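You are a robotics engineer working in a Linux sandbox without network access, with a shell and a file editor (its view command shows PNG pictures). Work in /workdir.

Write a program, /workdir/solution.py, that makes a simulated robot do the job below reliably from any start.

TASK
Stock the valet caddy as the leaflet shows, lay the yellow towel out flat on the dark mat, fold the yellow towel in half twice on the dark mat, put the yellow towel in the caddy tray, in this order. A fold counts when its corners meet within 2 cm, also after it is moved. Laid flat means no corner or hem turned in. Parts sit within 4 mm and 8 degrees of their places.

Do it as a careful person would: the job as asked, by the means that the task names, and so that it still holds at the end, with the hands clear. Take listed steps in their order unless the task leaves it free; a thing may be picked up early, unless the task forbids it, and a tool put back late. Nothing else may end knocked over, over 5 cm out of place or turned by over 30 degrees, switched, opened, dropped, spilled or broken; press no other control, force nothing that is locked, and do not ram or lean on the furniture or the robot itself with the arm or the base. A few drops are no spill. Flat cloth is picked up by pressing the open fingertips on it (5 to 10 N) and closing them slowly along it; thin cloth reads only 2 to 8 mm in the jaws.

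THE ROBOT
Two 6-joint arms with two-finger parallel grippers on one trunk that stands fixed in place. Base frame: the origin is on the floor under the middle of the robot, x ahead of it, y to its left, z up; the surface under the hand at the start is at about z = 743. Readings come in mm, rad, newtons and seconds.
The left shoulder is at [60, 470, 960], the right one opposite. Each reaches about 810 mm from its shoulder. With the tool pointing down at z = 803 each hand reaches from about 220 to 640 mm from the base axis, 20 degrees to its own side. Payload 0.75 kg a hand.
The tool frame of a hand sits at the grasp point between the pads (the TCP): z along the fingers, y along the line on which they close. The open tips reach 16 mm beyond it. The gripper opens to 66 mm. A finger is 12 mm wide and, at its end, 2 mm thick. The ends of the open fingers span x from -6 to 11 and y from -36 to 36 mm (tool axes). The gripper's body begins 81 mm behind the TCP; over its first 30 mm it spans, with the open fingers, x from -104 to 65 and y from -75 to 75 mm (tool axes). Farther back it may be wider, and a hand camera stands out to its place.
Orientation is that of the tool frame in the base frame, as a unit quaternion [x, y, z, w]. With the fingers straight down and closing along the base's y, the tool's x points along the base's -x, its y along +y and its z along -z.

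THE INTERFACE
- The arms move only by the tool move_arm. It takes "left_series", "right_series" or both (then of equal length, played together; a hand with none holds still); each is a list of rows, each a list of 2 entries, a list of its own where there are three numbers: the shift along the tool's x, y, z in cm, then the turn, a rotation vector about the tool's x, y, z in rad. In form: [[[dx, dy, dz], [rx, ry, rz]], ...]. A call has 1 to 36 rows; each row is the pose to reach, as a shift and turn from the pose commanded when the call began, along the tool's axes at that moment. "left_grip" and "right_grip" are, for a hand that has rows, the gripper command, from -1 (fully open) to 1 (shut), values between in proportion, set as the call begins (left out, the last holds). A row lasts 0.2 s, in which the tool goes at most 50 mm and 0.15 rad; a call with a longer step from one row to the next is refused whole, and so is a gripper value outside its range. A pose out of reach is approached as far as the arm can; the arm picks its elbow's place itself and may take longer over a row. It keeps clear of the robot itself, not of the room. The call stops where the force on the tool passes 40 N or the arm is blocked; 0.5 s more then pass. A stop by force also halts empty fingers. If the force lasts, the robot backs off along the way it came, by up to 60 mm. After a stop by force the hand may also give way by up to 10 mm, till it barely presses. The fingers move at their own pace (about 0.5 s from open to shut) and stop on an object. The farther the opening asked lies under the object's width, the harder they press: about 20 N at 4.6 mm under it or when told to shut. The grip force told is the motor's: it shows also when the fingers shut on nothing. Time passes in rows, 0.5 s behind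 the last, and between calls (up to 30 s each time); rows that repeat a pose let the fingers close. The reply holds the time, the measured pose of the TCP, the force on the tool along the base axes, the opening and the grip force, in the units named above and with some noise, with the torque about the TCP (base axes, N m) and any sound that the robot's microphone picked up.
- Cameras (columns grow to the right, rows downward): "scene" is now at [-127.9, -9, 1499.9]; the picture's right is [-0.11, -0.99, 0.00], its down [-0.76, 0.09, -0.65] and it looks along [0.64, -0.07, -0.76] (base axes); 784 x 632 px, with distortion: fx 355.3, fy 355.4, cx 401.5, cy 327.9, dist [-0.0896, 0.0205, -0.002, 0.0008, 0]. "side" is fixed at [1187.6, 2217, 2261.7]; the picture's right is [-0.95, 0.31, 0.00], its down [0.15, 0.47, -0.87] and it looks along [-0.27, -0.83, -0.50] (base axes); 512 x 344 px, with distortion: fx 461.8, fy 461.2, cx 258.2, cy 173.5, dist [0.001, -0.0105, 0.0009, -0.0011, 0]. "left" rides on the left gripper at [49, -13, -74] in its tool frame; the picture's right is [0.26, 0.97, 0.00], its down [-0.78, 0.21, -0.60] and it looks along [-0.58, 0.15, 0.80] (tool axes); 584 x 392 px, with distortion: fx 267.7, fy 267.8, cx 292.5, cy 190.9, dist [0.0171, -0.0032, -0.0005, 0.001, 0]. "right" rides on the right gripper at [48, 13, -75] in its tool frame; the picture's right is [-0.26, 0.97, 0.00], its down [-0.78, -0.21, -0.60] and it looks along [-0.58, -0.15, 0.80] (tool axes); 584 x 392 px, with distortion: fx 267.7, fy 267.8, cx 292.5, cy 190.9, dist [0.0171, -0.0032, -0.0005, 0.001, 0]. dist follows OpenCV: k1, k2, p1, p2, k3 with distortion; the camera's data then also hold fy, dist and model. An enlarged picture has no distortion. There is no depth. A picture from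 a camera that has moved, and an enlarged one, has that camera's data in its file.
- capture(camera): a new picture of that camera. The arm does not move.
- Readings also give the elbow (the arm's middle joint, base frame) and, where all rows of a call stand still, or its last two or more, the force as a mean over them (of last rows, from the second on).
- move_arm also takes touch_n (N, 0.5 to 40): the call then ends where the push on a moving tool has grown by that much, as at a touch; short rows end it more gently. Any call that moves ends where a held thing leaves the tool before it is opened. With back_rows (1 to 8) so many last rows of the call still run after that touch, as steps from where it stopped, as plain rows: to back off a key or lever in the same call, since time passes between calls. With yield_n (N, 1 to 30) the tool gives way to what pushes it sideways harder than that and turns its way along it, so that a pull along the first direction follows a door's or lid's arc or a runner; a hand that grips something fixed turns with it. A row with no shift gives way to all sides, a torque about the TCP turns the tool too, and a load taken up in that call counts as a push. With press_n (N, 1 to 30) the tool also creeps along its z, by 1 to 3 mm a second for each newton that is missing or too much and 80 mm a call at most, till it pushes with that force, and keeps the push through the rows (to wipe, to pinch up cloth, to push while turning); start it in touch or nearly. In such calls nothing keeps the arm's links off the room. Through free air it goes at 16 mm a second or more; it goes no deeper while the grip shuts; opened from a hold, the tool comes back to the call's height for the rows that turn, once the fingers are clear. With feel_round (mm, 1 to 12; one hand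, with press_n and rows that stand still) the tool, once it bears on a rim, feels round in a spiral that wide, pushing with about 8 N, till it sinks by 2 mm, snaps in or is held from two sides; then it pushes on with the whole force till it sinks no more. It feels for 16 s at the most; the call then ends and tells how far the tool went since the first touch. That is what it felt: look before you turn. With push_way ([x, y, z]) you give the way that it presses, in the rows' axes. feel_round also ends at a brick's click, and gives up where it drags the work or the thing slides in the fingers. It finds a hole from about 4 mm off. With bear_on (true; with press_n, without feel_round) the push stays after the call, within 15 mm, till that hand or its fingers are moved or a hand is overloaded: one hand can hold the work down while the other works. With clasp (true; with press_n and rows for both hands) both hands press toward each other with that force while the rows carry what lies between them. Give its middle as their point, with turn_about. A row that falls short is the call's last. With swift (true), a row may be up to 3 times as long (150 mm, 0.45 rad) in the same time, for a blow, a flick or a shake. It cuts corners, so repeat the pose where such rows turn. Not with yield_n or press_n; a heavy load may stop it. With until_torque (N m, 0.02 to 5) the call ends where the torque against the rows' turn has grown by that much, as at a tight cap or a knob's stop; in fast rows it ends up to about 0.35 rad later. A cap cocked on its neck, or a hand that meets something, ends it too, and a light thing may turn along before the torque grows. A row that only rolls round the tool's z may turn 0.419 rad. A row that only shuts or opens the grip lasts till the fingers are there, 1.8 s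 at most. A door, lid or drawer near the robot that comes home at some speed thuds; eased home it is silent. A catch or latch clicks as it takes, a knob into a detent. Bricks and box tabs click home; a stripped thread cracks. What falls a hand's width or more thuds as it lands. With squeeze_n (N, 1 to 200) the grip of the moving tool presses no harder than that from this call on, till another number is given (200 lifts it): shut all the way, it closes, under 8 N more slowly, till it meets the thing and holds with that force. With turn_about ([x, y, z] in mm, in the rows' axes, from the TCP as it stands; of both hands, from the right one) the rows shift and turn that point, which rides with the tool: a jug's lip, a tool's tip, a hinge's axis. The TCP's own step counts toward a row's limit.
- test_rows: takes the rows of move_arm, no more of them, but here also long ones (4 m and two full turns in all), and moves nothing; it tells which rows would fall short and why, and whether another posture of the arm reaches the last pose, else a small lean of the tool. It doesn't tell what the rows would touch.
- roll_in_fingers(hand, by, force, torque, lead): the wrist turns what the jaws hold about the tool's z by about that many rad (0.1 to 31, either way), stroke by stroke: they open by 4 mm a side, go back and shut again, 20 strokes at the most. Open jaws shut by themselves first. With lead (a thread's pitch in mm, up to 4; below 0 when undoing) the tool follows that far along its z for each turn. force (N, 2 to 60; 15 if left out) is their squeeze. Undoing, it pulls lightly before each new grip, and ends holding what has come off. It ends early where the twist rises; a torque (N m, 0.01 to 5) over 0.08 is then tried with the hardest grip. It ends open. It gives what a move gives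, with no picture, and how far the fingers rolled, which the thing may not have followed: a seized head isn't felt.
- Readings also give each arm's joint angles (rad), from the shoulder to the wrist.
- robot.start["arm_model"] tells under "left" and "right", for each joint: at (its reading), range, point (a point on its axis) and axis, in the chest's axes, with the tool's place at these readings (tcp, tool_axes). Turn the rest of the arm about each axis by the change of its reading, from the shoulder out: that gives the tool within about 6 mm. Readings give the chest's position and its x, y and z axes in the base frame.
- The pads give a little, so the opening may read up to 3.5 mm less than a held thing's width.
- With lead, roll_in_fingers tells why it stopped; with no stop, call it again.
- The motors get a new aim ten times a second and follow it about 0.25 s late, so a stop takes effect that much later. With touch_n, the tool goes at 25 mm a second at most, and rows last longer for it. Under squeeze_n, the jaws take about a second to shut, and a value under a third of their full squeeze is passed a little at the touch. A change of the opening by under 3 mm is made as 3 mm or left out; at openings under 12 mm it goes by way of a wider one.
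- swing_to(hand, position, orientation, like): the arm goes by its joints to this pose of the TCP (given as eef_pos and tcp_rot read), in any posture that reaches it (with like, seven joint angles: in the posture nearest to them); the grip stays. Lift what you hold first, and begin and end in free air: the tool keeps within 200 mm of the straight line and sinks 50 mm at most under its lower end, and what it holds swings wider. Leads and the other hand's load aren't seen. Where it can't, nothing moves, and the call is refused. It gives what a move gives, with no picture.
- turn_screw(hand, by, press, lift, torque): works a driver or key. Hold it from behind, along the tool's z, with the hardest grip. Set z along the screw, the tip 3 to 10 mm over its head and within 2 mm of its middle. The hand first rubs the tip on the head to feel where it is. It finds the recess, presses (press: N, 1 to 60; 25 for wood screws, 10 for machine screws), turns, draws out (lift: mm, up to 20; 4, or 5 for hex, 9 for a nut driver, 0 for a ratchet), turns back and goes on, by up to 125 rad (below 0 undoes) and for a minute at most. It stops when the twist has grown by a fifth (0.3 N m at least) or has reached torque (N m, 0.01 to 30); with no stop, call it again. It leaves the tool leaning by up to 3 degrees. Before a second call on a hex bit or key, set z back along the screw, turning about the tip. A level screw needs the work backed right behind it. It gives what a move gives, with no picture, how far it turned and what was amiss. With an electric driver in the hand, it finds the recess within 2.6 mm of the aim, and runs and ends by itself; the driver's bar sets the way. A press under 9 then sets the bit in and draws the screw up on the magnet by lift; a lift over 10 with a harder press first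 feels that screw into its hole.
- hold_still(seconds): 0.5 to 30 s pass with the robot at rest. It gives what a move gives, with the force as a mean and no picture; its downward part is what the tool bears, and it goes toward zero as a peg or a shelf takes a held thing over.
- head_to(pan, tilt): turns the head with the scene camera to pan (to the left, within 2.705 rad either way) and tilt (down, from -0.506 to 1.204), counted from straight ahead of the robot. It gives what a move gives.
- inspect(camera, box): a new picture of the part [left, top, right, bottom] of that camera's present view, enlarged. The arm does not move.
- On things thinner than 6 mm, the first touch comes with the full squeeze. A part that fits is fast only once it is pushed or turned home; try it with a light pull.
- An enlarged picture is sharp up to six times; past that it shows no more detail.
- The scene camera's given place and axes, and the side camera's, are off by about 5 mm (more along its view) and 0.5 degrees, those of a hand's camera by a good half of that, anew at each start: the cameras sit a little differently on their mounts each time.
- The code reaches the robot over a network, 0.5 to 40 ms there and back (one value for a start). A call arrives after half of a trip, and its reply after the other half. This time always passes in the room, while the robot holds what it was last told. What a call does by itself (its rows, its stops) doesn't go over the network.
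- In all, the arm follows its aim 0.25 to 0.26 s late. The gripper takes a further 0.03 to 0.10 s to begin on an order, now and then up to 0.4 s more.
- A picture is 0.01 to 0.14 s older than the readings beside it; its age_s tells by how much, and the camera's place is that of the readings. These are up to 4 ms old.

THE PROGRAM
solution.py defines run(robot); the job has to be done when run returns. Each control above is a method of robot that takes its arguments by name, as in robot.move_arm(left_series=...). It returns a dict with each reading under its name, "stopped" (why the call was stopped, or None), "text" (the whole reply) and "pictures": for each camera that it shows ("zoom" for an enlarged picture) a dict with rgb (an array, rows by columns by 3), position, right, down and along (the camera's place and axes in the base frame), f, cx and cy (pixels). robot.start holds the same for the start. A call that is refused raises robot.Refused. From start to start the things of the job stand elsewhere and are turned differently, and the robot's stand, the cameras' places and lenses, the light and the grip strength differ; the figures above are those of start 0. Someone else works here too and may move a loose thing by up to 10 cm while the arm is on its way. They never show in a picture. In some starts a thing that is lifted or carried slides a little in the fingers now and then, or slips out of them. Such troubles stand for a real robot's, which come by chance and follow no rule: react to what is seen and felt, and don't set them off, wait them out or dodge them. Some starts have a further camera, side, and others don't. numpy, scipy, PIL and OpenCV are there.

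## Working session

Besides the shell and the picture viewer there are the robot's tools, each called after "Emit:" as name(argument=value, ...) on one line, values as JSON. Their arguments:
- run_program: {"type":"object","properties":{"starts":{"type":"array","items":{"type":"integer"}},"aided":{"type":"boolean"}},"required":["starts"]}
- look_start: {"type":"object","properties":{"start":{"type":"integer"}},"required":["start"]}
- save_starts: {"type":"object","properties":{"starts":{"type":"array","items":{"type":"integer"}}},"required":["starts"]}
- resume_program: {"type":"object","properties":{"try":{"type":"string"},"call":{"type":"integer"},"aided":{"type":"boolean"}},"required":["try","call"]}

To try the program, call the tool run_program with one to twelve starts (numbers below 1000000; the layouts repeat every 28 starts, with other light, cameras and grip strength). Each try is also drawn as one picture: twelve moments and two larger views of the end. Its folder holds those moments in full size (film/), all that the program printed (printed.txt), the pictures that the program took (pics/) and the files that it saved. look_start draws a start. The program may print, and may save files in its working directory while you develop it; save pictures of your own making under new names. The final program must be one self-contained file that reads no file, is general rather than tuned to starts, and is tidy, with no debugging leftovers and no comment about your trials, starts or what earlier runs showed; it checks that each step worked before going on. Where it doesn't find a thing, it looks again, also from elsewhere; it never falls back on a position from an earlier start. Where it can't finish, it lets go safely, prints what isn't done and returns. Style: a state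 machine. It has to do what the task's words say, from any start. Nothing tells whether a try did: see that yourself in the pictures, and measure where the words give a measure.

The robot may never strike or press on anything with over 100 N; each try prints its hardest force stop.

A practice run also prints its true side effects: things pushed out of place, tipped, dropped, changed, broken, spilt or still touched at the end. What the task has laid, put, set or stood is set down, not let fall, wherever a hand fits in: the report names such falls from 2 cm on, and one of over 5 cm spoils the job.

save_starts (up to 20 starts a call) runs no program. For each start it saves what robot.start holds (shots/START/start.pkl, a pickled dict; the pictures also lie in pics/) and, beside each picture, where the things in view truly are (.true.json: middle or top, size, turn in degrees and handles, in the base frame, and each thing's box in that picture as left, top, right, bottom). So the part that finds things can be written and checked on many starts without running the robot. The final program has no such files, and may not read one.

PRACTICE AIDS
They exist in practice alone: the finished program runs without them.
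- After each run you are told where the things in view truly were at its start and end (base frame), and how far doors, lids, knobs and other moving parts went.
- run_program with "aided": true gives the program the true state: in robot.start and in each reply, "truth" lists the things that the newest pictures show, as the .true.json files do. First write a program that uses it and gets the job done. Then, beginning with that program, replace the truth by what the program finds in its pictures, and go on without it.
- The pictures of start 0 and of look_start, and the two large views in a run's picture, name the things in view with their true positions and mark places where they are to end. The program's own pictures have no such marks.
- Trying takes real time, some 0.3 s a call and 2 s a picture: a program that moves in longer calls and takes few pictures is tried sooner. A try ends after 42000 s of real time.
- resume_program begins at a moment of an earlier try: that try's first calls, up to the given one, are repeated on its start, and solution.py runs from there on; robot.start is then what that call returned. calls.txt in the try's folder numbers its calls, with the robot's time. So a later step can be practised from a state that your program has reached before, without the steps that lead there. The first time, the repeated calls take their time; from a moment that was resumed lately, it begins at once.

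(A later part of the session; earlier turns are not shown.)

```bash
cd /workdir; cat src/60_towel.py
```

```text
# ---------------------------------------------------------------- seeing the towel

SIDE = 314.0
FRINGE = 3.0        # the towel's outline shows this far beyond its hems
WHOLE, HALF = SIDE + 2 * FRINGE, SIDE / 2 + 2 * FRINGE
CLOTH_Z = MAT_Z + 1.5
FAR_LEFT, NEAR_LEFT, NEAR_RIGHT, FAR_RIGHT = range(4)


@dataclass
class Corner:
    """A point of the towel's outline, the ways of its two edges, how far these run straight,
    and how little it looks like a single square corner lying flat."""
    point: np.ndarray
    ways: np.ndarray
    runs: np.ndarray
    flaw: float

    @property
    def inward(self):
        return unit(self.ways.sum(0))


def fit_line(points):
    """A point on the line through some points, and its way from the first to the last."""
    middle = points.mean(0)
    way = np.linalg.svd(points - middle, full_matrices=False)[2][0]
    return middle, way * np.sign(way @ (points[-1] - points[0]))


def crossing(first, second):
    (a, u), (b, v) = first, second
    return a + u * ((b - a) @ across(v)) / (u @ across(v) + 1e-9)


class Outline:
    """The towel from above, pieced together from views, on a grid of 1 mm around a point."""

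    def __init__(self, views, around, reach=420):
        self.views = views
        self.low = np.round(around[:2]) - reach
        grid = at(plan_grid(self.low, self.low + 2 * reach, 1.0), CLOTH_Z)
        total, weights = np.zeros(grid.shape[:2] + (2,)), np.zeros(grid.shape[:2])
        for view in views:
            rays = grid - view.origin
            steep = -unit(rays)[..., 2]
            weight = view.sees(grid) * (steep > 0.6) * (400 * steep / length(rays)) ** 6
            layers = np.dstack([likeness(view.rgb, "yellow"), view.rgb[..., 0] / towel_red(view)])
            total += weight[..., None] * view.sample(layers, grid)
            weights += weight
        yellow, self.shade = np.moveaxis(total / (weights[..., None] + 1e-9), -1, 0)
        self.seen = weights > 0
        labels, count = ndimage.label(grown(shrunk(blurred(yellow, 1.0) > 0.5, 2), 4))
        sizes = np.bincount(labels.ravel(), minlength=2)[1:]
        self.mask = ndimage.binary_fill_holes((labels == sizes.argmax() + 1) & (blurred(yellow, 1.0) > 0.5))
        self.area = float(self.mask.sum())
        self.border = np.zeros((0, 2))
        if self.area > 4000:
            contours = cv2.findContours(self.mask.astype(np.uint8), cv2.RETR_EXTERNAL, cv2.CHAIN_APPROX_NONE)[0]
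            points = ndimage.gaussian_filter1d(max(contours, key=len)[:, 0, ::-1].astype(float), 1.5, axis=0, mode="wrap")
            run = np.r_[0, np.cumsum(length(np.diff(points, axis=0)))]
            self.border = self.low + np.stack([np.interp(np.arange(run[-1]), run, c) for c in points.T], -1)

    def value(self, image, points):
        return pick(image, (np.asarray(points)[..., :2] - self.low)[..., ::-1])

    @property
    def middle(self):
        return self.low + np.argwhere(self.mask).mean(0)

    def box(self):
        """The least rectangle around the outline: its frame, turned least, and its size."""
        middle, size, degrees = cv2.minAreaRect(self.border.astype(np.float32))
        quarters = round(degrees / 90)
        return Frame(np.array(middle), math.radians(degrees - 90 * quarters)), np.roll(size, quarters)

    def quad(self):
        """Where the lines of its four edges meet: far left, near left, near right, far right."""
        frame, size = self.box()
        local, lines = frame.local(self.border) / (size / 2), []
        for axis, sign in ((0, 1), (1, 1), (0, -1), (1, -1)):
            edge = (sign * local[:, axis] > 0.6) & (np.abs(local[:, 1 - axis]) < 0.6)
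            if edge.sum() < 20:
                raise Trouble("the towel has no four edges")
            lines.append(fit_line(self.border[edge][np.argsort(local[edge, 1 - axis])]))
        return np.array([crossing(lines[i], lines[(i + 1) % 4]) for i in range(4)])

    def sides(self):
        """The lengths of its left, near, right and far edge."""
        corners = self.quad()
        return length(np.roll(corners, -1, 0) - corners)

    def raggedness(self):
        """How far the outline and the lines of its four edges part at the most."""
        corners = self.quad()
        gaps = length(np.linspace(corners, np.roll(corners, 1, 0), 160).reshape(-1, 1, 2) - self.border)
        return float(max(gaps.min(1).max(), gaps.min(0).max()))

    def hem(self, first, second):
        """Two of its corners, measured each by itself, and the way from the edge between them inward."""
        quad = self.quad()
        along = unit(quad[second] - quad[first])
        inward = across(along) * np.sign((quad.mean(0) - quad[first]) @ across(along))
        corners = [self.corner_near(quad[first], [inward, along]), self.corner_near(quad[second], [inward, -along])]
        if any(corner is None for corner in corners):
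            raise Trouble("a corner of the towel is not to be seen")
        return corners, inward

    def measures(self, sides, under, over, ragged):
        """Whether it is four-sided, with its sides so little under and over some lengths."""
        try:
            excess = self.sides() - sides
        except Trouble:
            return False
        trace('measures', self.quad().mean(0), self.box()[0].yaw, excess, 'rag', self.raggedness(), 'area', self.area / SIDE ** 2)  # dev
        return excess.min() > -under and excess.max() < over and self.raggedness() < ragged

    def cut_off(self):
        """The points of the border beyond which nothing was seen."""
        return self.border[self.value(grown(~self.seen, 6), self.border) > 0.5]

    def edge_points(self):
        """The points of the border at which the towel was seen to end."""
        return self.border[self.value(grown(~self.seen, 4), self.border) < 0.5]

    def corner_near(self, guess, ways):
        """The corner near a guess from which two edges run along these ways; None if it is not seen."""
        ways = np.array(ways)
        local = (self.edge_points() - guess) @ ways.T
        local = local[length(local) < 100]
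        if len(local) < 30:
            return None
        offsets = local - local[local.sum(1).argmin()]
        edges = [(along > 8) & (along < 45) & (out < along) for out, along in (offsets.T, offsets.T[::-1])]
        if min(edge.sum() for edge in edges) < 6:
            return None
        return guess + [np.median(local[edge, axis]) for axis, edge in enumerate(edges)] @ ways

    def corners(self):
        """The outline's points, the most like a flat corner first."""
        border = self.border
        before, after = (unit(np.roll(border, k, 0) - border) for k in (22, -22))
        sharp = (before * after).sum(1) - 2 * (self.value(self.mask, border + 8 * unit(before + after)) < 0.5)
        peaks = np.nonzero((sharp == ndimage.maximum_filter1d(sharp, 41, mode="wrap")) & (sharp > -0.7))[0]
        creases = length(np.dstack(np.gradient(blurred(self.shade, 1.5)))) * shrunk(self.mask, 6)
        found = []
        for peak in peaks:
            arms = [border[(peak + sign * np.arange(5, int(SIDE) + 20)) % len(border)] for sign in (1, -1)]
            lines = [fit_line(arm[:35]) for arm in arms]
            ways = np.array([way for _, way in lines])
            point = crossing(*lines)
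            blunt = length(point - border[peak])
            if blunt > 25:
                point = border[peak]
            sector = point + np.linspace(0, 45, 23)[:, None, None] * unit(np.linspace(*ways, 15))
            crease = np.percentile(self.value(creases, sector), 95)
            unseen = self.value(grown(~self.seen, 6), sector).max()
            parts = [abs(ways[0] @ ways[1]) / 0.25, max(blunt - 2.5, 0) / 3, crease / 0.012, 9 * unseen]
            found.append(Corner(point, ways, np.array([straight_run(point, arm) for arm in arms]), float(length(parts))))
            found[-1].parts = parts  # dev
        return sorted(found, key=lambda corner: corner.flaw)

    def hems(self):
        """Each edge that runs a whole side's length from corner to corner: its flaw, its corners
        from left to right as seen from outside, and the way from it inward."""
        for first, second in itertools.permutations(self.corners(), 2):
            along = unit(second.point - first.point)
            inward, short = across(along), abs(length(second.point - first.point) - WHOLE)
            if short < 50 and min(first.inward @ unit(inward + along), second.inward @ unit(inward - along)) > 0.85:
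                bulge = length(np.linspace(first.point, second.point, 60)[:, None] - self.border).min(1).max()
                yield first.flaw + second.flaw + (short + bulge) / 8, (first.point, second.point), inward

    def is_flat(self):
        """Whether the whole towel shows, with no corner or hem turned in."""
        return (self.measures(WHOLE, 20, 10, 12.5) and self.area > 0.995 * SIDE ** 2
                and sum(flaw < 6 for flaw, _, _ in self.hems()) == 4)


def straight_run(start, points):
    """How far a row of points keeps to a straight line from its start."""
    for count in range(len(points), 10, -5):
        offsets = points[:count] - start
        if np.abs(offsets @ across(unit(offsets[-1]))).max() < 2 + 0.03 * count:
            return float(length(offsets[-1]))
    return 0.0


def towel_red(view):
    """The red of the towel where it is well lit."""
    reds = view.rgb[..., 0][likeness(view.rgb, "yellow") > 0.5]
    return float(np.percentile(reds, 70)) if len(reds) > 50 else 200.0


def glance(rig, arm, target):
    """The towel's outline near a point, as one hand sees it from two sides."""
    views = []
    places = arm.viewpoints(at(target, CLOTH_Z), 330, HOVER_Z + 20)
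    for place in [place for place in places if hands_apart(place, rig.other(arm).place) > 40][:2]:
        rig.travel(arm, place, height=HOVER_Z + 40, opening=FULL_OPENING, pause=2)
        views.append(rig.look(arm))
    keep('scan', views, around=target)  # dev
    outline = Outline(views, target)
    if len(outline.border) == 0:
        raise Trouble("the towel is not where it was laid")
    return outline


def peer(rig, arm, corner, outward, slant):
    """An enlarged view of a corner from outside, in which the edges of its layers show."""
    target, azimuth = at(corner - 20 * outward, CLOTH_Z), arm.azimuth(corner)
    for roll, lean in itertools.product((0.0, 0.6, -0.6, 1.2, -1.2), slant - np.array([0.0, 0.15, 0.3, 0.45])):
        yaw = azimuth + wrap(bearing(-outward) + roll - azimuth)
        place = arm.aimed(target, 240, yaw, -lean * outward - 0.33 * heading(yaw))
        if arm.reaches(place) and clearance(place, FULL_OPENING, arm.obstacles) > 15:
            rig.travel(arm, place, height=HOVER_Z, opening=FULL_OPENING, pause=2)
            return rig.enlarge(arm, rig.look(arm), at(target[:2] + 60 * heading(np.arange(6)), CLOTH_Z))
    raise Trouble("a corner of the towel is not to be seen")


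def scan(rig, arms, around, distance=430.0):
    """Looks down on the towel near a point till its whole outline has been seen."""
    views, target, used = [], np.array(around[:2], float), Counter()
    for _ in range(6):
        arm = min(arms, key=lambda arm: length(target - arm.shoulder[:2]))
        places = arm.viewpoints(at(target, CLOTH_Z), distance, HOVER_Z + 40)
        if not places:
            break
        if rig.other(arm) in arms:
            rig.rest(rig.other(arm))
        key = tuple(np.round(target / 80))
        rig.travel(arm, places[used[key] % len(places)], height=HOVER_Z + 40, opening=FULL_OPENING, pause=2)
        used[key] += 1
        views.append(rig.look(arm))
        outline = Outline(views, around)
        gaps = outline.cut_off()
        if len(gaps) == 0:
            keep('scan', views, around=around)  # dev
            return outline
        farthest = gaps[length(gaps - outline.middle).argmax()]
        target = gaps[length(gaps - farthest) < 120].mean(0)
    keep('scan', views, around=around)  # dev
    raise Trouble("the towel is not to be seen whole")
```

```bash
cd /workdir; cat src/00_head.py; cat src/20_arm.py
```

```text
"""Stocks the valet caddy, then spreads, folds and stows the yellow towel."""
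import copy
import itertools
import math
import re
from collections import Counter
from contextlib import suppress
from dataclasses import dataclass, field, replace
from enum import Enum, auto

import cv2
import numpy as np
from scipy import ndimage
from scipy.optimize import least_squares, linear_sum_assignment
from scipy.spatial.transform import Rotation

# Lengths are in mm and angles in rad, in the robot's base frame unless noted.
UP = np.array([0.0, 0.0, 1.0])
MAT_Z = 743.0
BENCH_Z = 740.0
MAT_HALF = np.array([200.0, 210.0])
WORK_AREA = np.array([[-235.0, -480.0], [200.0, 548.0]])    # the bench, from the mat's middle
DECK_X, DECK_Z = 170.0, 835.0       # front edge and top of the robot's own deck
TIP = 16.0                          # the fingertips reach this far beyond the TCP
FULL_OPENING = 66.0
TRAVEL_Z = 1010.0                   # a held bottle clears the standing ones


class Trouble(Exception):
    """A step did not work out; the state machine decides what to do about it."""


# ---------------------------------------------------------------- the arms

class Arm:
    """One arm's kinematics, with its calibrated joint offsets and its joints' friction."""

    JOINTS = [0, 1, 3, 4, 5, 6]
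    LAG_RISING = np.array([3.0, 10.0, 8.0, 3.0, 2.0, 4.0]) / 1000
    LAG_FALLING = np.array([-3.0, -25.0, -6.0, -3.0, -9.0, -4.0]) / 1000
    LOWEST = np.array([-2.0, -1.2, 0.55, -1.5, 0.2, -2.9])
    HIGHEST = np.array([2.0, 1.05, 2.7, 1.5, 2.1, 2.9])

    def __init__(self, name, start):
        model, chest = start["arm_model"][name], np.array(start["chest position"])
        self.name = name
        self.side = 1.0 if name == "left" else -1.0
        self.home = np.array(model["at"])[self.JOINTS]
        self.home_axes = unit(np.array(model["axis"])[self.JOINTS])
        self.home_points = np.array(model["point"])[self.JOINTS] + chest
        self.home_tcp = np.array(model["tcp"]) + chest
        self.home_tool = Rotation.from_matrix(np.array(model["tool_axes"]).T).as_matrix()
        self.shoulder = self.home_points[1]
        self.offsets = np.zeros(6)      # true joint angles less the readings
        self.mount = np.zeros(6)        # the camera's shift and turn on its mount
        self.lag = np.zeros(6)          # commanded joint angles less the readings
        self.gains = np.ones(3)         # the camera's white balance
        self.load = None                # the part that the fingers hold
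        self.obstacles = []             # the parts that stand by while it handles the towel
        self.read(start)
        self.eye_point = self.eye(View(start["pictures"][name]))[0]

    def read(self, reply):
        rough = np.array(reply[self.name + "_joint angles"])[self.JOINTS]
        self.told_point = np.array(reply[self.name + "_eef_pos"])
        self.told_axes = Rotation.from_quat(reply[self.name + "_tcp_rot"]).as_matrix()
        self.joints = self.refine(self.told_point, self.told_axes, rough)[0]
        self.width = reply[self.name + "_width"]
        self.force = np.array(reply[self.name + "_contact_force"])

    def forward(self, joints):
        """The TCP, the tool's axes and the Jacobian at these joint angles."""
        turn, shift = np.eye(3), np.zeros(3)
        axes, points = [], []
        for axis, point, angle in zip(self.home_axes, self.home_points, joints - self.home):
            axes.append(turn @ axis)
            points.append(turn @ point + shift)
            turn = turn @ turned(axis * angle)
            shift = points[-1] - turn @ point
        tcp = turn @ self.home_tcp + shift
        jacobian = np.hstack([np.cross(axes, tcp - np.array(points)), axes]).T
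        return tcp, turn @ self.home_tool, jacobian

    def refine(self, point, axes, joints):
        for _ in range(20):
            tcp, tool, jacobian = self.forward(joints)
            error = np.r_[point - tcp, turn_of(axes @ tool.T)]
            if length(error[:3]) < 0.05 and length(error[3:]) < 2e-4:
                return joints, True
            step = np.linalg.lstsq(jacobian, error, rcond=None)[0]
            joints = joints + step * min(1.0, 0.5 / np.abs(step).max())
        return joints, False

    def azimuth(self, point):
        return bearing(point[:2] - self.shoulder[:2])

    def solve(self, place, slack=0.0):
        """The joint readings that truly put the tool at a place; None if it is out of reach."""
        axes = place.axes
        wrist = place.point - length(self.home_tcp - self.home_points[4]) * axes[:, 2]
        if length(wrist - self.shoulder) > length(np.diff(self.home_points[[1, 2, 4]], axis=0)).sum():
            return None
        azimuth = self.azimuth(wrist)
        seed = np.array([-self.side * azimuth, 0.3, 1.3, 0.0, 1.2, self.side * (place.yaw - azimuth)])
        joints, found = self.refine(place.point, axes, seed)
        joints = joints - self.offsets
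        within = np.all(joints > self.LOWEST - slack) and np.all(joints < self.HIGHEST + slack)
        return joints if found and within else None

    def reaches(self, *places):
        return all(self.solve(place) is not None for place in places)

    @property
    def place(self):
        """Where the tool truly is."""
        tcp, axes, _ = self.forward(self.joints + self.offsets)
        lean = unit(axes[:2, 2]) * math.acos(np.clip(-axes[2, 2], -1, 1))
        upright = turned([-lean[1], lean[0], 0.0]) @ axes
        near = self.side * (self.joints[5] + self.joints[3] - self.joints[0])
        return Place(tcp, near + wrap(bearing(-upright[:, 0]) - near), lean)

    def lag_after(self, lag, step):
        """The friction's lag once the joints have been asked to turn by a step."""
        share = np.clip(np.abs(step) / 0.003, 0, 1)
        falling = self.LAG_FALLING.copy()
        falling[1] *= length(self.told_point[:2] - self.shoulder[:2]) / 330
        return lag + share * (np.where(step > 0, self.LAG_RISING, falling) - lag)

    def camera(self, joints, eye, offsets, mount):
        """The true origin and axes of the hand camera; eye is its told place on the tool."""
        tcp, axes, _ = self.forward(joints + offsets)
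        return tcp + axes @ (eye[0] + mount[:3]), axes @ turned(mount[3:]) @ eye[1]

    def eye(self, view):
        return self.told_axes.T @ (view.origin - self.told_point), self.told_axes.T @ view.axes

    def finger_outlines(self):
        """For each finger, points in the tool's axes whose hull encloses it."""
        half = self.width / 2
        shape = np.array([[x, y, z] for z, xs, ys in FINGER_SECTIONS for x in xs for y in ys])
        return [(shape + [0, half, 0]) * [1, side, 1] for side in (1, -1)]

    def leaning(self, point, yaw=None, most=0.7, spare=12.0):
        """The most upright place, leaning away from the shoulder, that reaches a point."""
        way = unit(point[:2] - self.shoulder[:2])
        for angle in np.arange(0.0, most + 0.01, 0.05):
            place = Place(np.array(point, float), bearing(way) if yaw is None else yaw, way * angle)
            if self.reaches(place.shifted(at(way * spare, spare))):
                return place
        raise Trouble(f"the {self.name} hand does not reach {np.round(point)}")

    def aimed(self, target, distance, yaw, lean):
        """The place from which the camera sees a target just beyond the open fingertips."""
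        axes = Place(target, yaw, lean).axes
        return Place(target - axes @ (self.eye_point + distance * SIGHT_LINE), yaw, lean)

    def viewpoints(self, target, distance, lowest):
        """Places from which to look down on a target, the best first and each from another side."""
        azimuth, found = self.azimuth(target), []
        for roll in (0.0, 0.8, -0.8, 1.6, -1.6, 2.4, -2.4):
            for outward in np.arange(0.0, 0.9, 0.1):
                lean = outward * heading(azimuth) - 0.3 * heading(azimuth + roll)
                place = self.aimed(target, distance, azimuth + roll, lean)
                if place.point[2] > lowest and self.reaches(place, self.aimed(target, distance, azimuth + roll, 0.9 * lean)):
                    found.append((outward + 0.05 * abs(place.yaw - self.place.yaw), place))
                    break
        return [place for _, place in sorted(found, key=lambda pair: pair[0])]

    def within_reach(self, place):
        """A place in free air, leaning further out or in if that is needed to reach it."""
        way = unit(place.point[:2] - self.shoulder[:2])
        for angle in sorted(0.05 * np.arange(-10, 29), key=lambda angle: abs(angle - 0.01)):
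            leant = replace(place, lean=place.lean + way * angle)
            if self.reaches(leant, leant.shifted(at(way * 8, 0.0))):
                return leant
        raise Trouble(f"the {self.name} hand does not reach {np.round(place.point)}")


SIGHT_LINE = np.array([-0.32, 0.0, 0.947])      # in the tool's axes
# A finger's cross sections in the tool's axes: z, its extent in x, and in y beyond the pad.
FINGER_SECTIONS = [(17.0, (-5.0, 7.0), (0.0, 3.0)),
                   (-14.0, (-8.0, 15.0), (0.0, 14.0)),
                   (-36.0, (-11.0, 17.0), (0.0, 38.0)),
                   (-70.0, (-16.0, 15.0), (0.0, 36.0))]
# The gripper's body as boxes in the tool's axes: its rail, its motor, its stalk and the camera.
BODY = np.array([[[-25.0, -75.0, -111.0], [42.0, 75.0, -81.0]],
                 [[-28.0, -40.0, -170.0], [28.0, 40.0, -111.0]],
                 [[-104.0, -25.0, -150.0], [-28.0, 25.0, -95.0]],
                 [[35.0, -25.0, -90.0], [65.0, 25.0, -62.0]]])
BODY_POINTS = np.array([point for box in BODY for point in itertools.product(*np.linspace(*box, 6).T)])


def hands_apart(first, second):
    """The gap between the bodies of two hands at their places."""
    points = np.vstack([a.local(b.world(BODY_POINTS)) for a, b in ((first, second), (second, first))])[:, None]
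    return float(length(np.maximum(BODY[:, 0] - points, points - BODY[:, 1]).clip(0)).min())


class Rig:
    """The robot's controls in terms of true places."""

    def __init__(self, robot):
        self.robot = robot
        self.left, self.right = self.arms = [Arm(name, robot.start) for name in ("left", "right")]

    def other(self, arm):
        return self.right if arm is self.left else self.left

    def _read(self, reply):
        for arm in self.arms:
            arm.read(reply)
        return reply

    def wait(self, seconds):
        self._read(self.robot.hold_still(seconds=seconds))

    @staticmethod
    def _steps(paths, speed):
        """The paths cut into rows, with the same number of rows for each arm."""
        steps = {arm: [] for arm in paths}
        starts = {arm: arm.place for arm in paths}
        for goals in zip(*paths.values()):
            goals = dict(zip(paths, goals))
            count = max(max(length(goal.point - starts[arm].point),
                            330 * length(turn_of(goal.axes @ starts[arm].axes.T)),
                            330 * abs(goal.yaw - starts[arm].yaw))
                        for arm, goal in goals.items()) / (0.2 * speed)
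            count = max(1, math.ceil(count))
            for arm, goal in goals.items():
                steps[arm] += [starts[arm].toward(goal, (i + 1) / count) for i in range(count)]
            starts = goals
        return steps

    def _keep_apart(self, ways):
        now = {arm: arm.place for arm in self.arms}
        least = min(5.0, hands_apart(*now.values()) - 2)
        for places in zip(*ways.values()):
            if hands_apart(*{**now, **dict(zip(ways, places))}.values()) < least:
                raise Trouble("the hands would meet")

    def move(self, paths, speed=200.0, opening=None, pause=0, **options):
        """Takes each arm through its places (mm a second); returns why it stopped, or None."""
        paths = {arm: path if isinstance(path, list) else [path] for arm, path in paths.items()}
        plans, ways = {}, self._steps(paths, speed)
        self._keep_apart(ways)
        for arm, steps in ways.items():
            plans[arm] = [arm.solve(step, slack=0.1) for step in steps + steps[-1:] * pause]
            if any(joints is None for joints in plans[arm]):
                raise Trouble(f"a way is out of the {arm.name} hand's reach")
        first, count = 0, len(next(iter(plans.values())))
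        while first < count:
            call = dict(options)
            lags = {}
            for arm, plan in plans.items():
                call[arm.name + "_series"], lags[arm] = self._rows(arm, plan[first:first + 36])
            stopped = self._call(call, plans, opening)
            for arm, lag in lags.items():
                arm.lag = lag * (0.0 if stopped else 1.0)
            brushed = re.search(r"row (\d+).*left the tool", stopped or "")
            if stopped and (not brushed or any(arm.load for arm in plans)):
                return stopped
            first += max(1, int(brushed[1]) - 1) if brushed else 36     # cloth that slides off is no hindrance
        short = any(length(arm.place.point - path[-1].point) > 25 for arm, path in paths.items())
        return "a hand fell short" if short else None

    @staticmethod
    def _rows(arm, plan):
        """Rows that lead the joints by their friction's lag, and the lag at their end."""
        origin, axes, _ = arm.forward(arm.joints + arm.lag)
        rows, lag, last = [], arm.lag, arm.joints
        shift, turn = np.zeros(3), np.eye(3)
        for joints in plan:
            lag, last = arm.lag_after(lag, joints - last), joints
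            tcp, tool, _ = arm.forward(joints + lag)
            step, swing = axes.T @ (tcp - origin) - shift, turn_of(turn.T @ axes.T @ tool)
            share = 1 / max(1.0, length(step) / 49, length(swing) / 0.147)
            shift, turn = shift + share * step, turn @ turned(share * swing)
            rows.append([(shift / 10).tolist(), turn_of(turn).tolist()])
        return rows, lag

    def _call(self, call, arms, opening):
        if opening is not None:
            for arm in arms:
                call[arm.name + "_grip"] = float(np.clip(1 - 2 * opening / FULL_OPENING, -1, 1))
        try:
            return self._read(self.robot.move_arm(**call))["stopped"]
        except self.robot.Refused as refusal:
            raise Trouble(f"a move was refused: {refusal}") from None

    def allows(self, arm, place):
        """Whether the robot lets a hand go straight to a place, which may be near its own deck."""
        origin, axes, _ = arm.forward(arm.joints + arm.lag)
        joints = arm.solve(place, slack=0.1)
        if joints is None:
            return False
        tcp, tool, _ = arm.forward(joints)
        row = [(axes.T @ (tcp - origin) / 10).tolist(), turn_of(axes.T @ tool).tolist()]
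        return "fall short" not in self.robot.test_rows(**{arm.name + "_series": [row]})["text"]

    def stay(self, arms, rows=1, opening=None, **options):
        """Rows that stand still, to work the fingers or to press."""
        call = {arm.name + "_series": [[[0, 0, 0], [0, 0, 0]]] * rows for arm in arms}
        return self._call({**call, **options}, arms, opening)

    def press(self, shifts, force, rows, opening=None, **options):
        """Presses hands down while each slides by its shift in all but the last two rows."""
        call = {"press_n": force}
        for arm, shift in shifts.items():
            step = at(shift, 0.0) @ arm.told_axes / 10
            call[arm.name + "_series"] = [[(min(1.0, row / (rows - 2)) * step).tolist(), [0, 0, 0]]
                                          for row in range(1, rows + 1)]
        call["push_way"] = unit(sum(-UP @ arm.told_axes for arm in shifts)).tolist()
        return self._call({**call, **options}, list(shifts), opening)

    def go(self, paths, **options):
        """A move that has to reach its end."""
        stopped = self.move(paths, **options)
        if stopped:
            raise Trouble(f"a move ended early: {stopped}")

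    def settle(self, arm, goal, spot=np.zeros(3), within=1.0, tries=3):
        """Corrects sideways until a spot that rides with the tool stands where the goal has it."""
        for _ in range(tries):
            here = arm.place
            miss = (goal.world(spot) - here.world(spot))[:2]
            trace('  settle', miss, here.point[2] - goal.point[2], length(here.lean - goal.lean) * 1000)  # dev
            if length(miss) < within:
                return
            self.go({arm: here.shifted(at(0.8 * miss, -0.7))}, pause=3)

    def travel(self, arm, goal, height=TRAVEL_Z, **options):
        """Goes up, over and down to a place."""
        here = arm.place
        path = [goal]
        if goal.point[2] < height - 5:
            path.insert(0, arm.within_reach(goal.at_height(height)))
        if here.point[2] < height - 15:
            path.insert(0, arm.within_reach(here.at_height(height)))
        self.go({arm: path}, **options)

    def rest(self, arm):
        """Draws a hand back to its own side, out of the other's way."""
        goal = Place(at(arm.shoulder[:2] + [270.0, 0.0], TRAVEL_Z + 40), 0.0)
        if length(arm.place.point - goal.point) > 60:
            self.travel(arm, goal)

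    def _true_view(self, arm, picture):
        view = View(picture)
        view.rgb = cv2.transform(view.rgb, np.diag(arm.gains))
        view.joints, view.eye = arm.joints, arm.eye(view)
        view.origin, view.axes = arm.camera(arm.joints, view.eye, arm.offsets, arm.mount)
        return view.behind([arm.place.world(outline) for outline in arm.finger_outlines()])

    def look(self, arm):
        return self._true_view(arm, self.robot.capture(camera=arm.name)["pictures"][arm.name])

    def enlarge(self, arm, view, points, margin=0.0):
        """An enlarged picture of the part of a present view that holds the points."""
        pixels = view.project(points).reshape(-1, 2)
        low = np.clip(pixels.min(0) - margin, 0, view.size - 12)
        high = np.clip(pixels.max(0) + margin, low + 10, view.size - 1)
        reply = self.robot.inspect(camera=arm.name, box=[int(v) for v in (*low, *high)])
        return self._true_view(arm, reply["pictures"]["zoom"])
```

```bash
cd /workdir; cat src/80_stock.py; cat exp/full.py; cat dev/hooks.py; cat dev/x.sh dev/b.sh dev/l.sh
```

```text
# ---------------------------------------------------------------- the job

class State(Enum):
    CALIBRATE = auto()
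    READ_LEAFLET = auto()
    FIND_CADDY = auto()
    FIND_PARTS = auto()
    NEXT_PART = auto()
    HAND_OVER = auto()
    SEAT_PART = auto()
    CHECK_STOCK = auto()
    FIND_TOWEL = auto()
    DRAW_OUT = auto()
    DOUBLE = auto()
    TAKE_SECOND = auto()
    OPEN_OUT = auto()
    SPREAD = auto()
    FOLD_ONCE = auto()
    FOLD_AGAIN = auto()
    STOW = auto()
    CHECK_TRAY = auto()
    DONE = auto()


class Stocking:
    """The states that find the bench's things and stock the caddy."""

    def __init__(self, robot):
        self.rig = Rig(robot)
        self.first_views = [View(picture) for name, picture in robot.start["pictures"].items() if name != "side"]
        self.failures = Counter()
        self.mat = self.caddy = self.layout = self.part = None
        self.feet = {}          # where the parts stand that are not yet in the caddy
        self.seated = []

    def standing(self, but=None):
        loose = [(part.shape, foot) for part, foot in self.feet.items() if part is not but]
        return loose + [(part.shape, self.seat_of(part)) for part in self.seated]

    def seat_of(self, part):
        return at(self.caddy.world(self.layout[part]), HOLE_Z)

    def level_at(self, xy):
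        return MAT_Z if np.all(np.abs(self.mat.local(xy)) < MAT_HALF) else BENCH_Z

    def looks(self, arm, targets, distance, turn=0):
        """Views down on some points; each further turn takes them from another side."""
        views = []
        for target in targets:
            places = arm.viewpoints(target, distance, HOVER_Z + 40)
            if places:
                self.rig.travel(arm, places[turn % len(places)], height=HOVER_Z + 40,
                                opening=FULL_OPENING, pause=2)
                views.append(self.rig.look(arm))
        return views

    def calibrate(self):
        rig, turn = self.rig, self.failures[State.CALIBRATE]
        mat = self.mat or rough_mat(self.first_views)
        middle = mat.origin if mat else rig.left.shoulder[:2] * [1, 0] + [400.0, 0.0]
        for arm in rig.arms:
            rig.rest(arm)
        shots = [shot for arm in rig.arms for shot in survey(rig, arm, middle, 1 - 0.06 * turn)]
        self.mat = rough_mat([view for _, view in shots])
        if self.mat is None:
            raise Trouble("the mat is not to be seen")
        self.mat, misfit = calibrate(rig, self.mat, shots)
        trace('cal', self.mat.origin, self.mat.yaw * 1000, misfit)  # dev
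        keep('cal', dict(mat=self.mat, L=(rig.left.offsets, rig.left.mount), R=(rig.right.offsets, rig.right.mount)))  # dev
        if misfit > 0.6:
            raise Trouble("the pictures of the mat do not agree")
        for arm in rig.arms:
            balance_white(arm, self.mat, [view for own, view in shots if own is arm])
        return State.READ_LEAFLET

    def read_leaflet(self):
        rig, arm, turn = self.rig, self.rig.right, self.failures[State.READ_LEAFLET]
        for sideways in (-200, -80, -320, 40, 160):
            target = at(self.mat.world([MAT_HALF[0] + 90, sideways - 30 * turn]), 850.0 - 20 * turn)
            place = arm.aimed(target, 400, 0.0, np.array([0.7 - 0.1 * turn, 0.0]))
            if not arm.reaches(place):
                continue
            rig.go({arm: place}, opening=FULL_OPENING, pause=2)
            view = rig.look(arm)
            keep('leaf', view)  # dev
            for corners in caddy_drawings(view)[:3]:
                close = rig.enlarge(arm, view, view.origin + 400 * view.sight(corners) @ view.axes.T, 8)
                keep('leafz', close)  # dev
                for outline in caddy_drawings(close)[:2]:
                    self.layout = read_drawing(close, outline)
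                    if self.layout:
                        trace('leaflet', sideways, [self.layout[part][0] for part in PARTS])  # dev
                        return State.FIND_CADDY
        raise Trouble("the leaflet could not be read")

    def refined_caddy(self, view, caddy):
        for part in self.seated:
            view = without(view, part.shape, at(caddy.world(self.layout[part]), HOLE_Z))
        return measure_caddy(view, caddy, [self.layout[part] for part in self.seated])

    def locate_caddy(self, turn=0):
        arm, views = self.rig.right, []
        around = self.caddy.origin if self.caddy else self.mat.world([0.0, -2 * MAT_HALF[1]])
        for shift in ([0, 0], [0, -150], [120, 0], [-100, 0], [0, 150]):
            views += self.looks(arm, [at(around + shift, BLOCK_Z)], 420, turn)
            caddy, sure = find_caddy(views, around - 250, around + 250)
            trace('caddy', sure, caddy and caddy.origin)  # dev
            if sure > 0.45:
                for view in self.looks(arm, [at(caddy.world(BLOCK.mean(0)), BLOCK_Z)], 330, turn):
                    views.append(view)
                    caddy = find_caddy([view], caddy.origin - 30, caddy.origin + 30)[0] or caddy
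                    caddy = self.refined_caddy(view, caddy)
                    if caddy:
                        self.caddy = caddy
                        return view
        raise Trouble("the caddy is not to be seen")

    def find_caddy(self):
        self.locate_caddy(self.failures[State.FIND_CADDY])
        self.rig.rest(self.rig.right)
        return State.FIND_PARTS

    def find_parts(self):
        rig, turn = self.rig, sum(self.failures.values())
        wanted = [part for part in PARTS if part not in self.seated]
        low, high = self.mat.origin + WORK_AREA
        views = []
        for arm, rows, least in ((rig.left, (480, 330), 0.45), (rig.left, (180, 40), 0.4),
                                 (rig.right, (-100, -350), 0.3)):
            rig.rest(rig.other(arm))
            spots = [[-130, rows[1]], [-130, rows[0]], [20, rows[0]], [20, rows[1]]]
            views += self.looks(arm, at(self.mat.world(spots), 800.0), 360, turn)
            found = find_parts(views, wanted, low, high)
            keep('items', views)  # dev
            trace('parts', *[(part.colour, xy, sure) for part, (xy, sure) in found.items()])  # dev
            self.feet = {part: at(xy, self.level_at(xy)) for part, (xy, sure) in found.items() if sure > least}
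            if len(self.feet) == len(wanted) and (turn == 0 or arm is rig.right):
                return State.NEXT_PART
        raise Trouble("not all parts are to be seen")

    def next_part(self):
        if not self.feet:
            return State.CHECK_STOCK
        middle = self.handover_spot()
        self.part = min(self.feet, key=lambda part: (part.shape is STICK, self.layout[part][0] != 0,
                                                     length(self.feet[part] - middle)))
        near = length(self.feet[self.part][:2] - self.rig.right.shoulder[:2]) < 570
        return State.SEAT_PART if near else State.HAND_OVER

    def handover_spot(self, part=None):
        """A free spot on the mat, as near to both shoulders as may be."""
        spots = self.mat.world(plan_grid(30 - MAT_HALF, MAT_HALF - 29, 10.0).reshape(-1, 2))
        cost = np.max([length(spots - arm.shoulder[:2]) for arm in self.rig.arms], 0)
        cost += 2 * np.maximum(DECK_X + 125 - spots[:, 0], 0)
        for _, foot in self.standing(but=part) if part else []:
            cost += 3 * np.maximum(90 - length(spots - foot[:2]), 0)
        return at(spots[cost.argmin()], MAT_Z)

    def hand_over(self):
        rig, part = self.rig, self.part
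        standing = self.standing(but=part)
        rig.rest(rig.right)
        pick_up(rig, rig.left, part, self.feet[part], grips(part), standing)
        self.feet[part] = set_down(rig, rig.left, self.handover_spot(part), standing)
        return State.SEAT_PART

    def seat_part(self):
        rig, arm, part = self.rig, self.rig.right, self.part
        rig.rest(rig.left)
        standing = self.standing(but=part)
        load = best_grip(rig, arm, grips(part), self.seat_of(part), standing)[0]
        pick_up(rig, arm, part, self.feet[part], [load], standing)
        yaw = best_grip(rig, arm, [arm.load], self.seat_of(part), standing)[1].yaw
        peek = 7 * heading(yaw)     # so that the hole shows beside the held part
        carry(rig, arm, at(self.seat_of(part)[:2] + peek, BLOCK_Z + 30), yaw, standing)
        for attempt in range(3):
            view = check_load(rig, arm, play=3.0 if attempt else 1.2)
            view = without(view, part.shape, arm.place.world(arm.load.foot))
            caddy = self.refined_caddy(view, self.caddy)
            if caddy is None:
                raise Trouble("the caddy is not where it was")
            trace('  caddy moved', caddy.origin - self.caddy.origin, (caddy.yaw - self.caddy.yaw) * 1000)  # dev
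            self.caddy = caddy
            nudge = 1.5 * (attempt > 0) * heading(2.4 * (attempt + 2 * self.failures[State.SEAT_PART]))
            if sink_into(rig, arm, self.seat_of(part)[:2] + nudge, yaw):
                release(rig, arm)
                report(part)  # dev
                del self.feet[part]
                self.seated.append(part)
                return State.NEXT_PART if self.in_its_hole(rig.look(arm), part) else State.CHECK_STOCK
            rig.go({arm: [arm.load.place(at(self.seat_of(part)[:2] + shift, BLOCK_Z + 25), yaw)
                          for shift in (0.0, peek)]}, speed=50, pause=2)
        raise Trouble(f"the {part.name} does not go into its hole")

    def in_its_hole(self, view, part):
        seat = self.seat_of(part)
        sure = find_parts([view], [part], seat[:2] - 6, seat[:2] + 6, HOLE_Z)[part][1]
        trace('  seated', part.colour, sure)  # dev
        return sure > 0.35

    def check_stock(self):
        """Looks at the caddy, and again from other sides at each part that does not show in its hole."""
        arm = self.rig.right
        view = self.locate_caddy(self.failures[State.CHECK_STOCK])
        keep('stock', view, caddy=self.caddy)  # dev
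        missing = []
        for part in self.seated:
            top = self.seat_of(part) + part.shape.height * UP
            closer = (other for turn in range(4) for other in self.looks(arm, [top], 240, turn))
            if not any(self.in_its_hole(seen, part) for seen in itertools.chain([view], closer)):
                missing.append(part)
        self.rig.rest(arm)
        self.seated = [part for part in self.seated if part not in missing]
        if missing:
            raise Trouble(f"the {missing[0].name} does not stand in its hole")
        return State.FIND_TOWEL if len(self.seated) == len(PARTS) else State.FIND_PARTS

    def let_go(self):
        """Stands a held part on the mat and raises both hands."""
        for arm in self.rig.arms:
            arm.load = arm.load and felt_load(arm)
            if arm.load:
                self.feet[self.part] = set_down(self.rig, arm, self.handover_spot(self.part),
                                                self.standing(but=self.part))


def VARIANT(job): return (int(abs(job.rig.left.offsets[0]) * 1e7) + 5 * getattr(job, 'cycle', 0)) % 120
BUDGET = 3500
def run_job(job, state):
    job.cycle = 0
    while True:
        try:
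            if state is State.DONE: job.cycle += 1; state = State.FIND_TOWEL
            if _time.time() - Dev.cur.t0 > BUDGET - 900 * (state is State.DRAW_OUT) and state.value < State.FOLD_AGAIN.value: return
            trace('==', state.name)
            if job.caddy: save_job(job)
            state = getattr(job, state.name.lower())()
        except Exception as trouble:
            trace('TROUBLE' if isinstance(trouble, Trouble) else 'CRASH', trouble if isinstance(trouble, Trouble) else _tb.format_exc()[-700:].replace('\n', ' '))
            job.failures[state] += 1
            if sum(job.failures.values()) > 20: return
            try: job.let_go()
            except Trouble as t: trace('TROUBLE letting go', t); job.rig.stay(job.rig.arms, 3, opening=40.)
            if state.value >= State.FOLD_ONCE.value: job.cycle += 1
            if state.value >= State.FIND_TOWEL.value or job.failures[State.FIND_PARTS] >= 2:
                state = State.FIND_TOWEL; job.feet = {}
            elif state in (State.HAND_OVER, State.SEAT_PART, State.CHECK_STOCK):
                state = State.FIND_CADDY
def main(robot): run_job(Job(robot),State.CALIBRATE)
run=guarded(main)
# ---- development hooks
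import pickle as _pickle, time as _time, os as _os, traceback as _tb
class Dev:
    cur=None; first=0
    def __init__(s,robot):
        s._r=robot; s.start=robot.start; s.Refused=robot.Refused; s.n=0; s.t=robot.start.get('time',0); s.t0=_time.time()
        s.f=open('log.txt','w'); s.T={}; s.calls=open('calls.pkl','wb'); Dev.cur=s; s._note('start',{},robot.start); s.k=0; s.pics=[]
        _os.makedirs('dbg',exist_ok=True)
    def _note(s,name,kw,r):
        for t in r.get('truth') or []: s.T[t['name']]=t
        s.t=r.get('time',s.t)
        _pickle.dump((s.n,name,kw,{k:v for k,v in r.items() if k!='pictures'}),s.calls); s.calls.flush()
    def __getattr__(s,name):
        def call(**kw):
            s.n+=1; r=getattr(s._r,name)(**kw); s._note(name,kw,r)
            extra=[l for l in r['text'].split('\n') if any(w in l for w in ('stopped','reach','sound','heard','left the','slip','thud','click')) and 'as much as was asked' not in l]
            if extra and name!='test_rows': trace('   !',name,' | '.join(extra)[:260])
            return r
        return call
def _fmt(a):
    if isinstance(a,np.ndarray): return str(np.round(a.astype(float),1 if np.abs(a).max(initial=0)>5 else 2).tolist()).replace(' ','')
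    if isinstance(a,(float,np.floating)): return '%.2f'%a
    if isinstance(a,(list,tuple)): return '['+','.join(_fmt(x) for x in a)+']'
    return str(a)
def trace(*a):
    s=Dev.cur; print(f'[{s.n+Dev.first} {s.t:.0f}s {_time.time()-s.t0:.0f}r]',*[_fmt(x) for x in a],file=s.f,flush=True)
def keep(tag,obj=None,**kw):
    """saves views (as png + pickle) or other objects"""
    s=Dev.cur; s.k+=1; base=f'dbg/{s.k:03d}_{tag}'
    def pack(o):
        if isinstance(o,View):
            d=dict(o.__dict__); d['rgb']=cv2.imencode('.png',o.rgb)[1]; d['free']=cv2.imencode('.png',o.free.astype(np.uint8))[1]
            return ('View',{k:v for k,v in d.items() if k in('rgb','free','origin','axes','lens','distortion','size','joints','eye')})
        if isinstance(o,(Frame,Place)): return (type(o).__name__,dict(o.__dict__))
        if isinstance(o,Arm): return o.name
        if isinstance(o,(list,tuple)): return [pack(x) for x in o]
        if isinstance(o,dict): return {pack(k):pack(x) for k,x in o.items()}
        return o
    _pickle.dump(dict(obj=pack(obj),truth=dict(s.T),n=s.n,**pack(kw)),open(base+'.pkl','wb'))
def refresh_truth():
    s=Dev.cur; s.capture(camera='scene'); return s.T
def snap(tag,c,h):
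    """scene zoom for my own eyes"""
    s=Dev.cur; v=View(s.start['pictures']['scene']) if 'scene' in s.start['pictures'] else getattr(s,'_sv',None) if '_sv' in s.__dict__ else None
    if v is None: v=s._sv=View(s.capture(camera='scene')['pictures']['scene'])
    P=np.array([[c[0]+a*h[0],c[1]+b*h[1],c[2]+e*h[2]] for a in (-1,1) for b in (-1,1) for e in (-1,1)])
    uv=v.project(P); lo=np.maximum(uv.min(0),0); hi=np.minimum(uv.max(0),[783,631])
    z=View(s.inspect(camera='scene',box=[int(lo[0]),int(lo[1]),int(hi[0]),int(hi[1])])['pictures']['zoom']); keep(tag,z); return z
def guarded(fn):
    def run(robot):
        d=Dev(robot)
        try: fn(d)
        except Exception: trace('CRASH',_tb.format_exc()[-900:]); print('CRASH',_tb.format_exc()[-200:])
        trace('end')
    return run
def report(part):
    if not Dev.cur.T: return
    T=refresh_truth(); t=T['valet caddy']; F=Frame(np.array(t['centre'][:2]),math.radians(t['yaw']))
    trace('RESULT',part.colour,F.local(T[part.name]['centre']),T[part.name]['centre'][2],T[part.name]['tilt'],t['centre'])
def towel(tag=''):
    T=refresh_truth(); t=T['yellow towel']; c=np.array(t['own_corners'])
    trace('TOWEL',tag,c,'open',t['lies_open'],'top',t['top_z'],{k:v for k,v in t.items() if k not in('name','centre','corners','top_z','own_corners','lies_open','box')})
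    return c
def save_job(job,name='job'):
    rig=job.rig
    d=dict(start={k:v for k,v in Dev.cur.start.items() if k!='pictures'},arms=[dict(offsets=a.offsets,mount=a.mount,lag=a.lag,gains=a.gains) for a in rig.arms],
           mat=(job.mat.origin,job.mat.yaw),caddy=(job.caddy.origin,job.caddy.yaw) if job.caddy else None,n=Dev.cur.n,first=Dev.first)
    _pickle.dump(d,open(name+'.pkl','wb')); trace('SAVED',name)
def scene(mat,tag,z=800.,h=(260,330,80)): return snap(tag,at(mat.origin+[0,40],z),h)
def jaws(rig,arm,tag='jaws'):
    if not Dev.jaws: return
    u,w=(292+(35 if arm.name=='left' else -35)*0,150)
    z=rig._true_view(arm,Dev.cur.inspect(camera=arm.name,box=[u-110,w-100,u+110,w+120])['pictures']['zoom']); keep(tag,z)
Dev.jaws=True
def fold_dist(c):
    d=length(c[:,None]-c[None]); return np.round(d[np.triu_indices(4,1)])
def closeup(rig,arm,p,tag='close',half=45):
    try:
        pl=arm.viewpoints(p,260,HOVER_Z-20)[0]; rig.travel(arm,pl,height=HOVER_Z,opening=FULL_OPENING,pause=2)
    except (Trouble,IndexError) as t: trace('no closeup',t); return
    v=rig.look(arm); P=np.array(p)+half*np.array([[1,1,0],[1,-1,0],[-1,1,0],[-1,-1,0],[0,0,.6]]); keep(tag,rig.enlarge(arm,v,P),p=p)
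#!/bin/bash
# x.sh RUN CALL exp : builds a resumed experiment
cd /workdir/dev; python3 mkres.py $1:$2; cd ..; dev/b.sh res x $3; date
#!/bin/bash
# b.sh exp1 exp2 ... : concatenates experiments and builds
cd /workdir; rm -f /tmp/exp.py; for f in "$@"; do cat exp/$f.py >> /tmp/exp.py; done; python3 dev/build.py /tmp/exp.py
#!/bin/bash
# l.sh [pattern] : the newest run's log
d=$(ls -d /workdir/runs/* | tail -1); basename $d; grep -E "${1:-TOWEL|ERR|DRAG|more|CRASH|TROUBLE|!|Error|scooped|FOLD|TRAY|] end}" $d/log.txt | sed -E 's/^\[([0-9]+) [0-9]+s ([0-9]+)r\]/\1 \2r/; s/\.0([],])/\1/g; s/ \{\}$//' | cut -c1-${2:-170}
```

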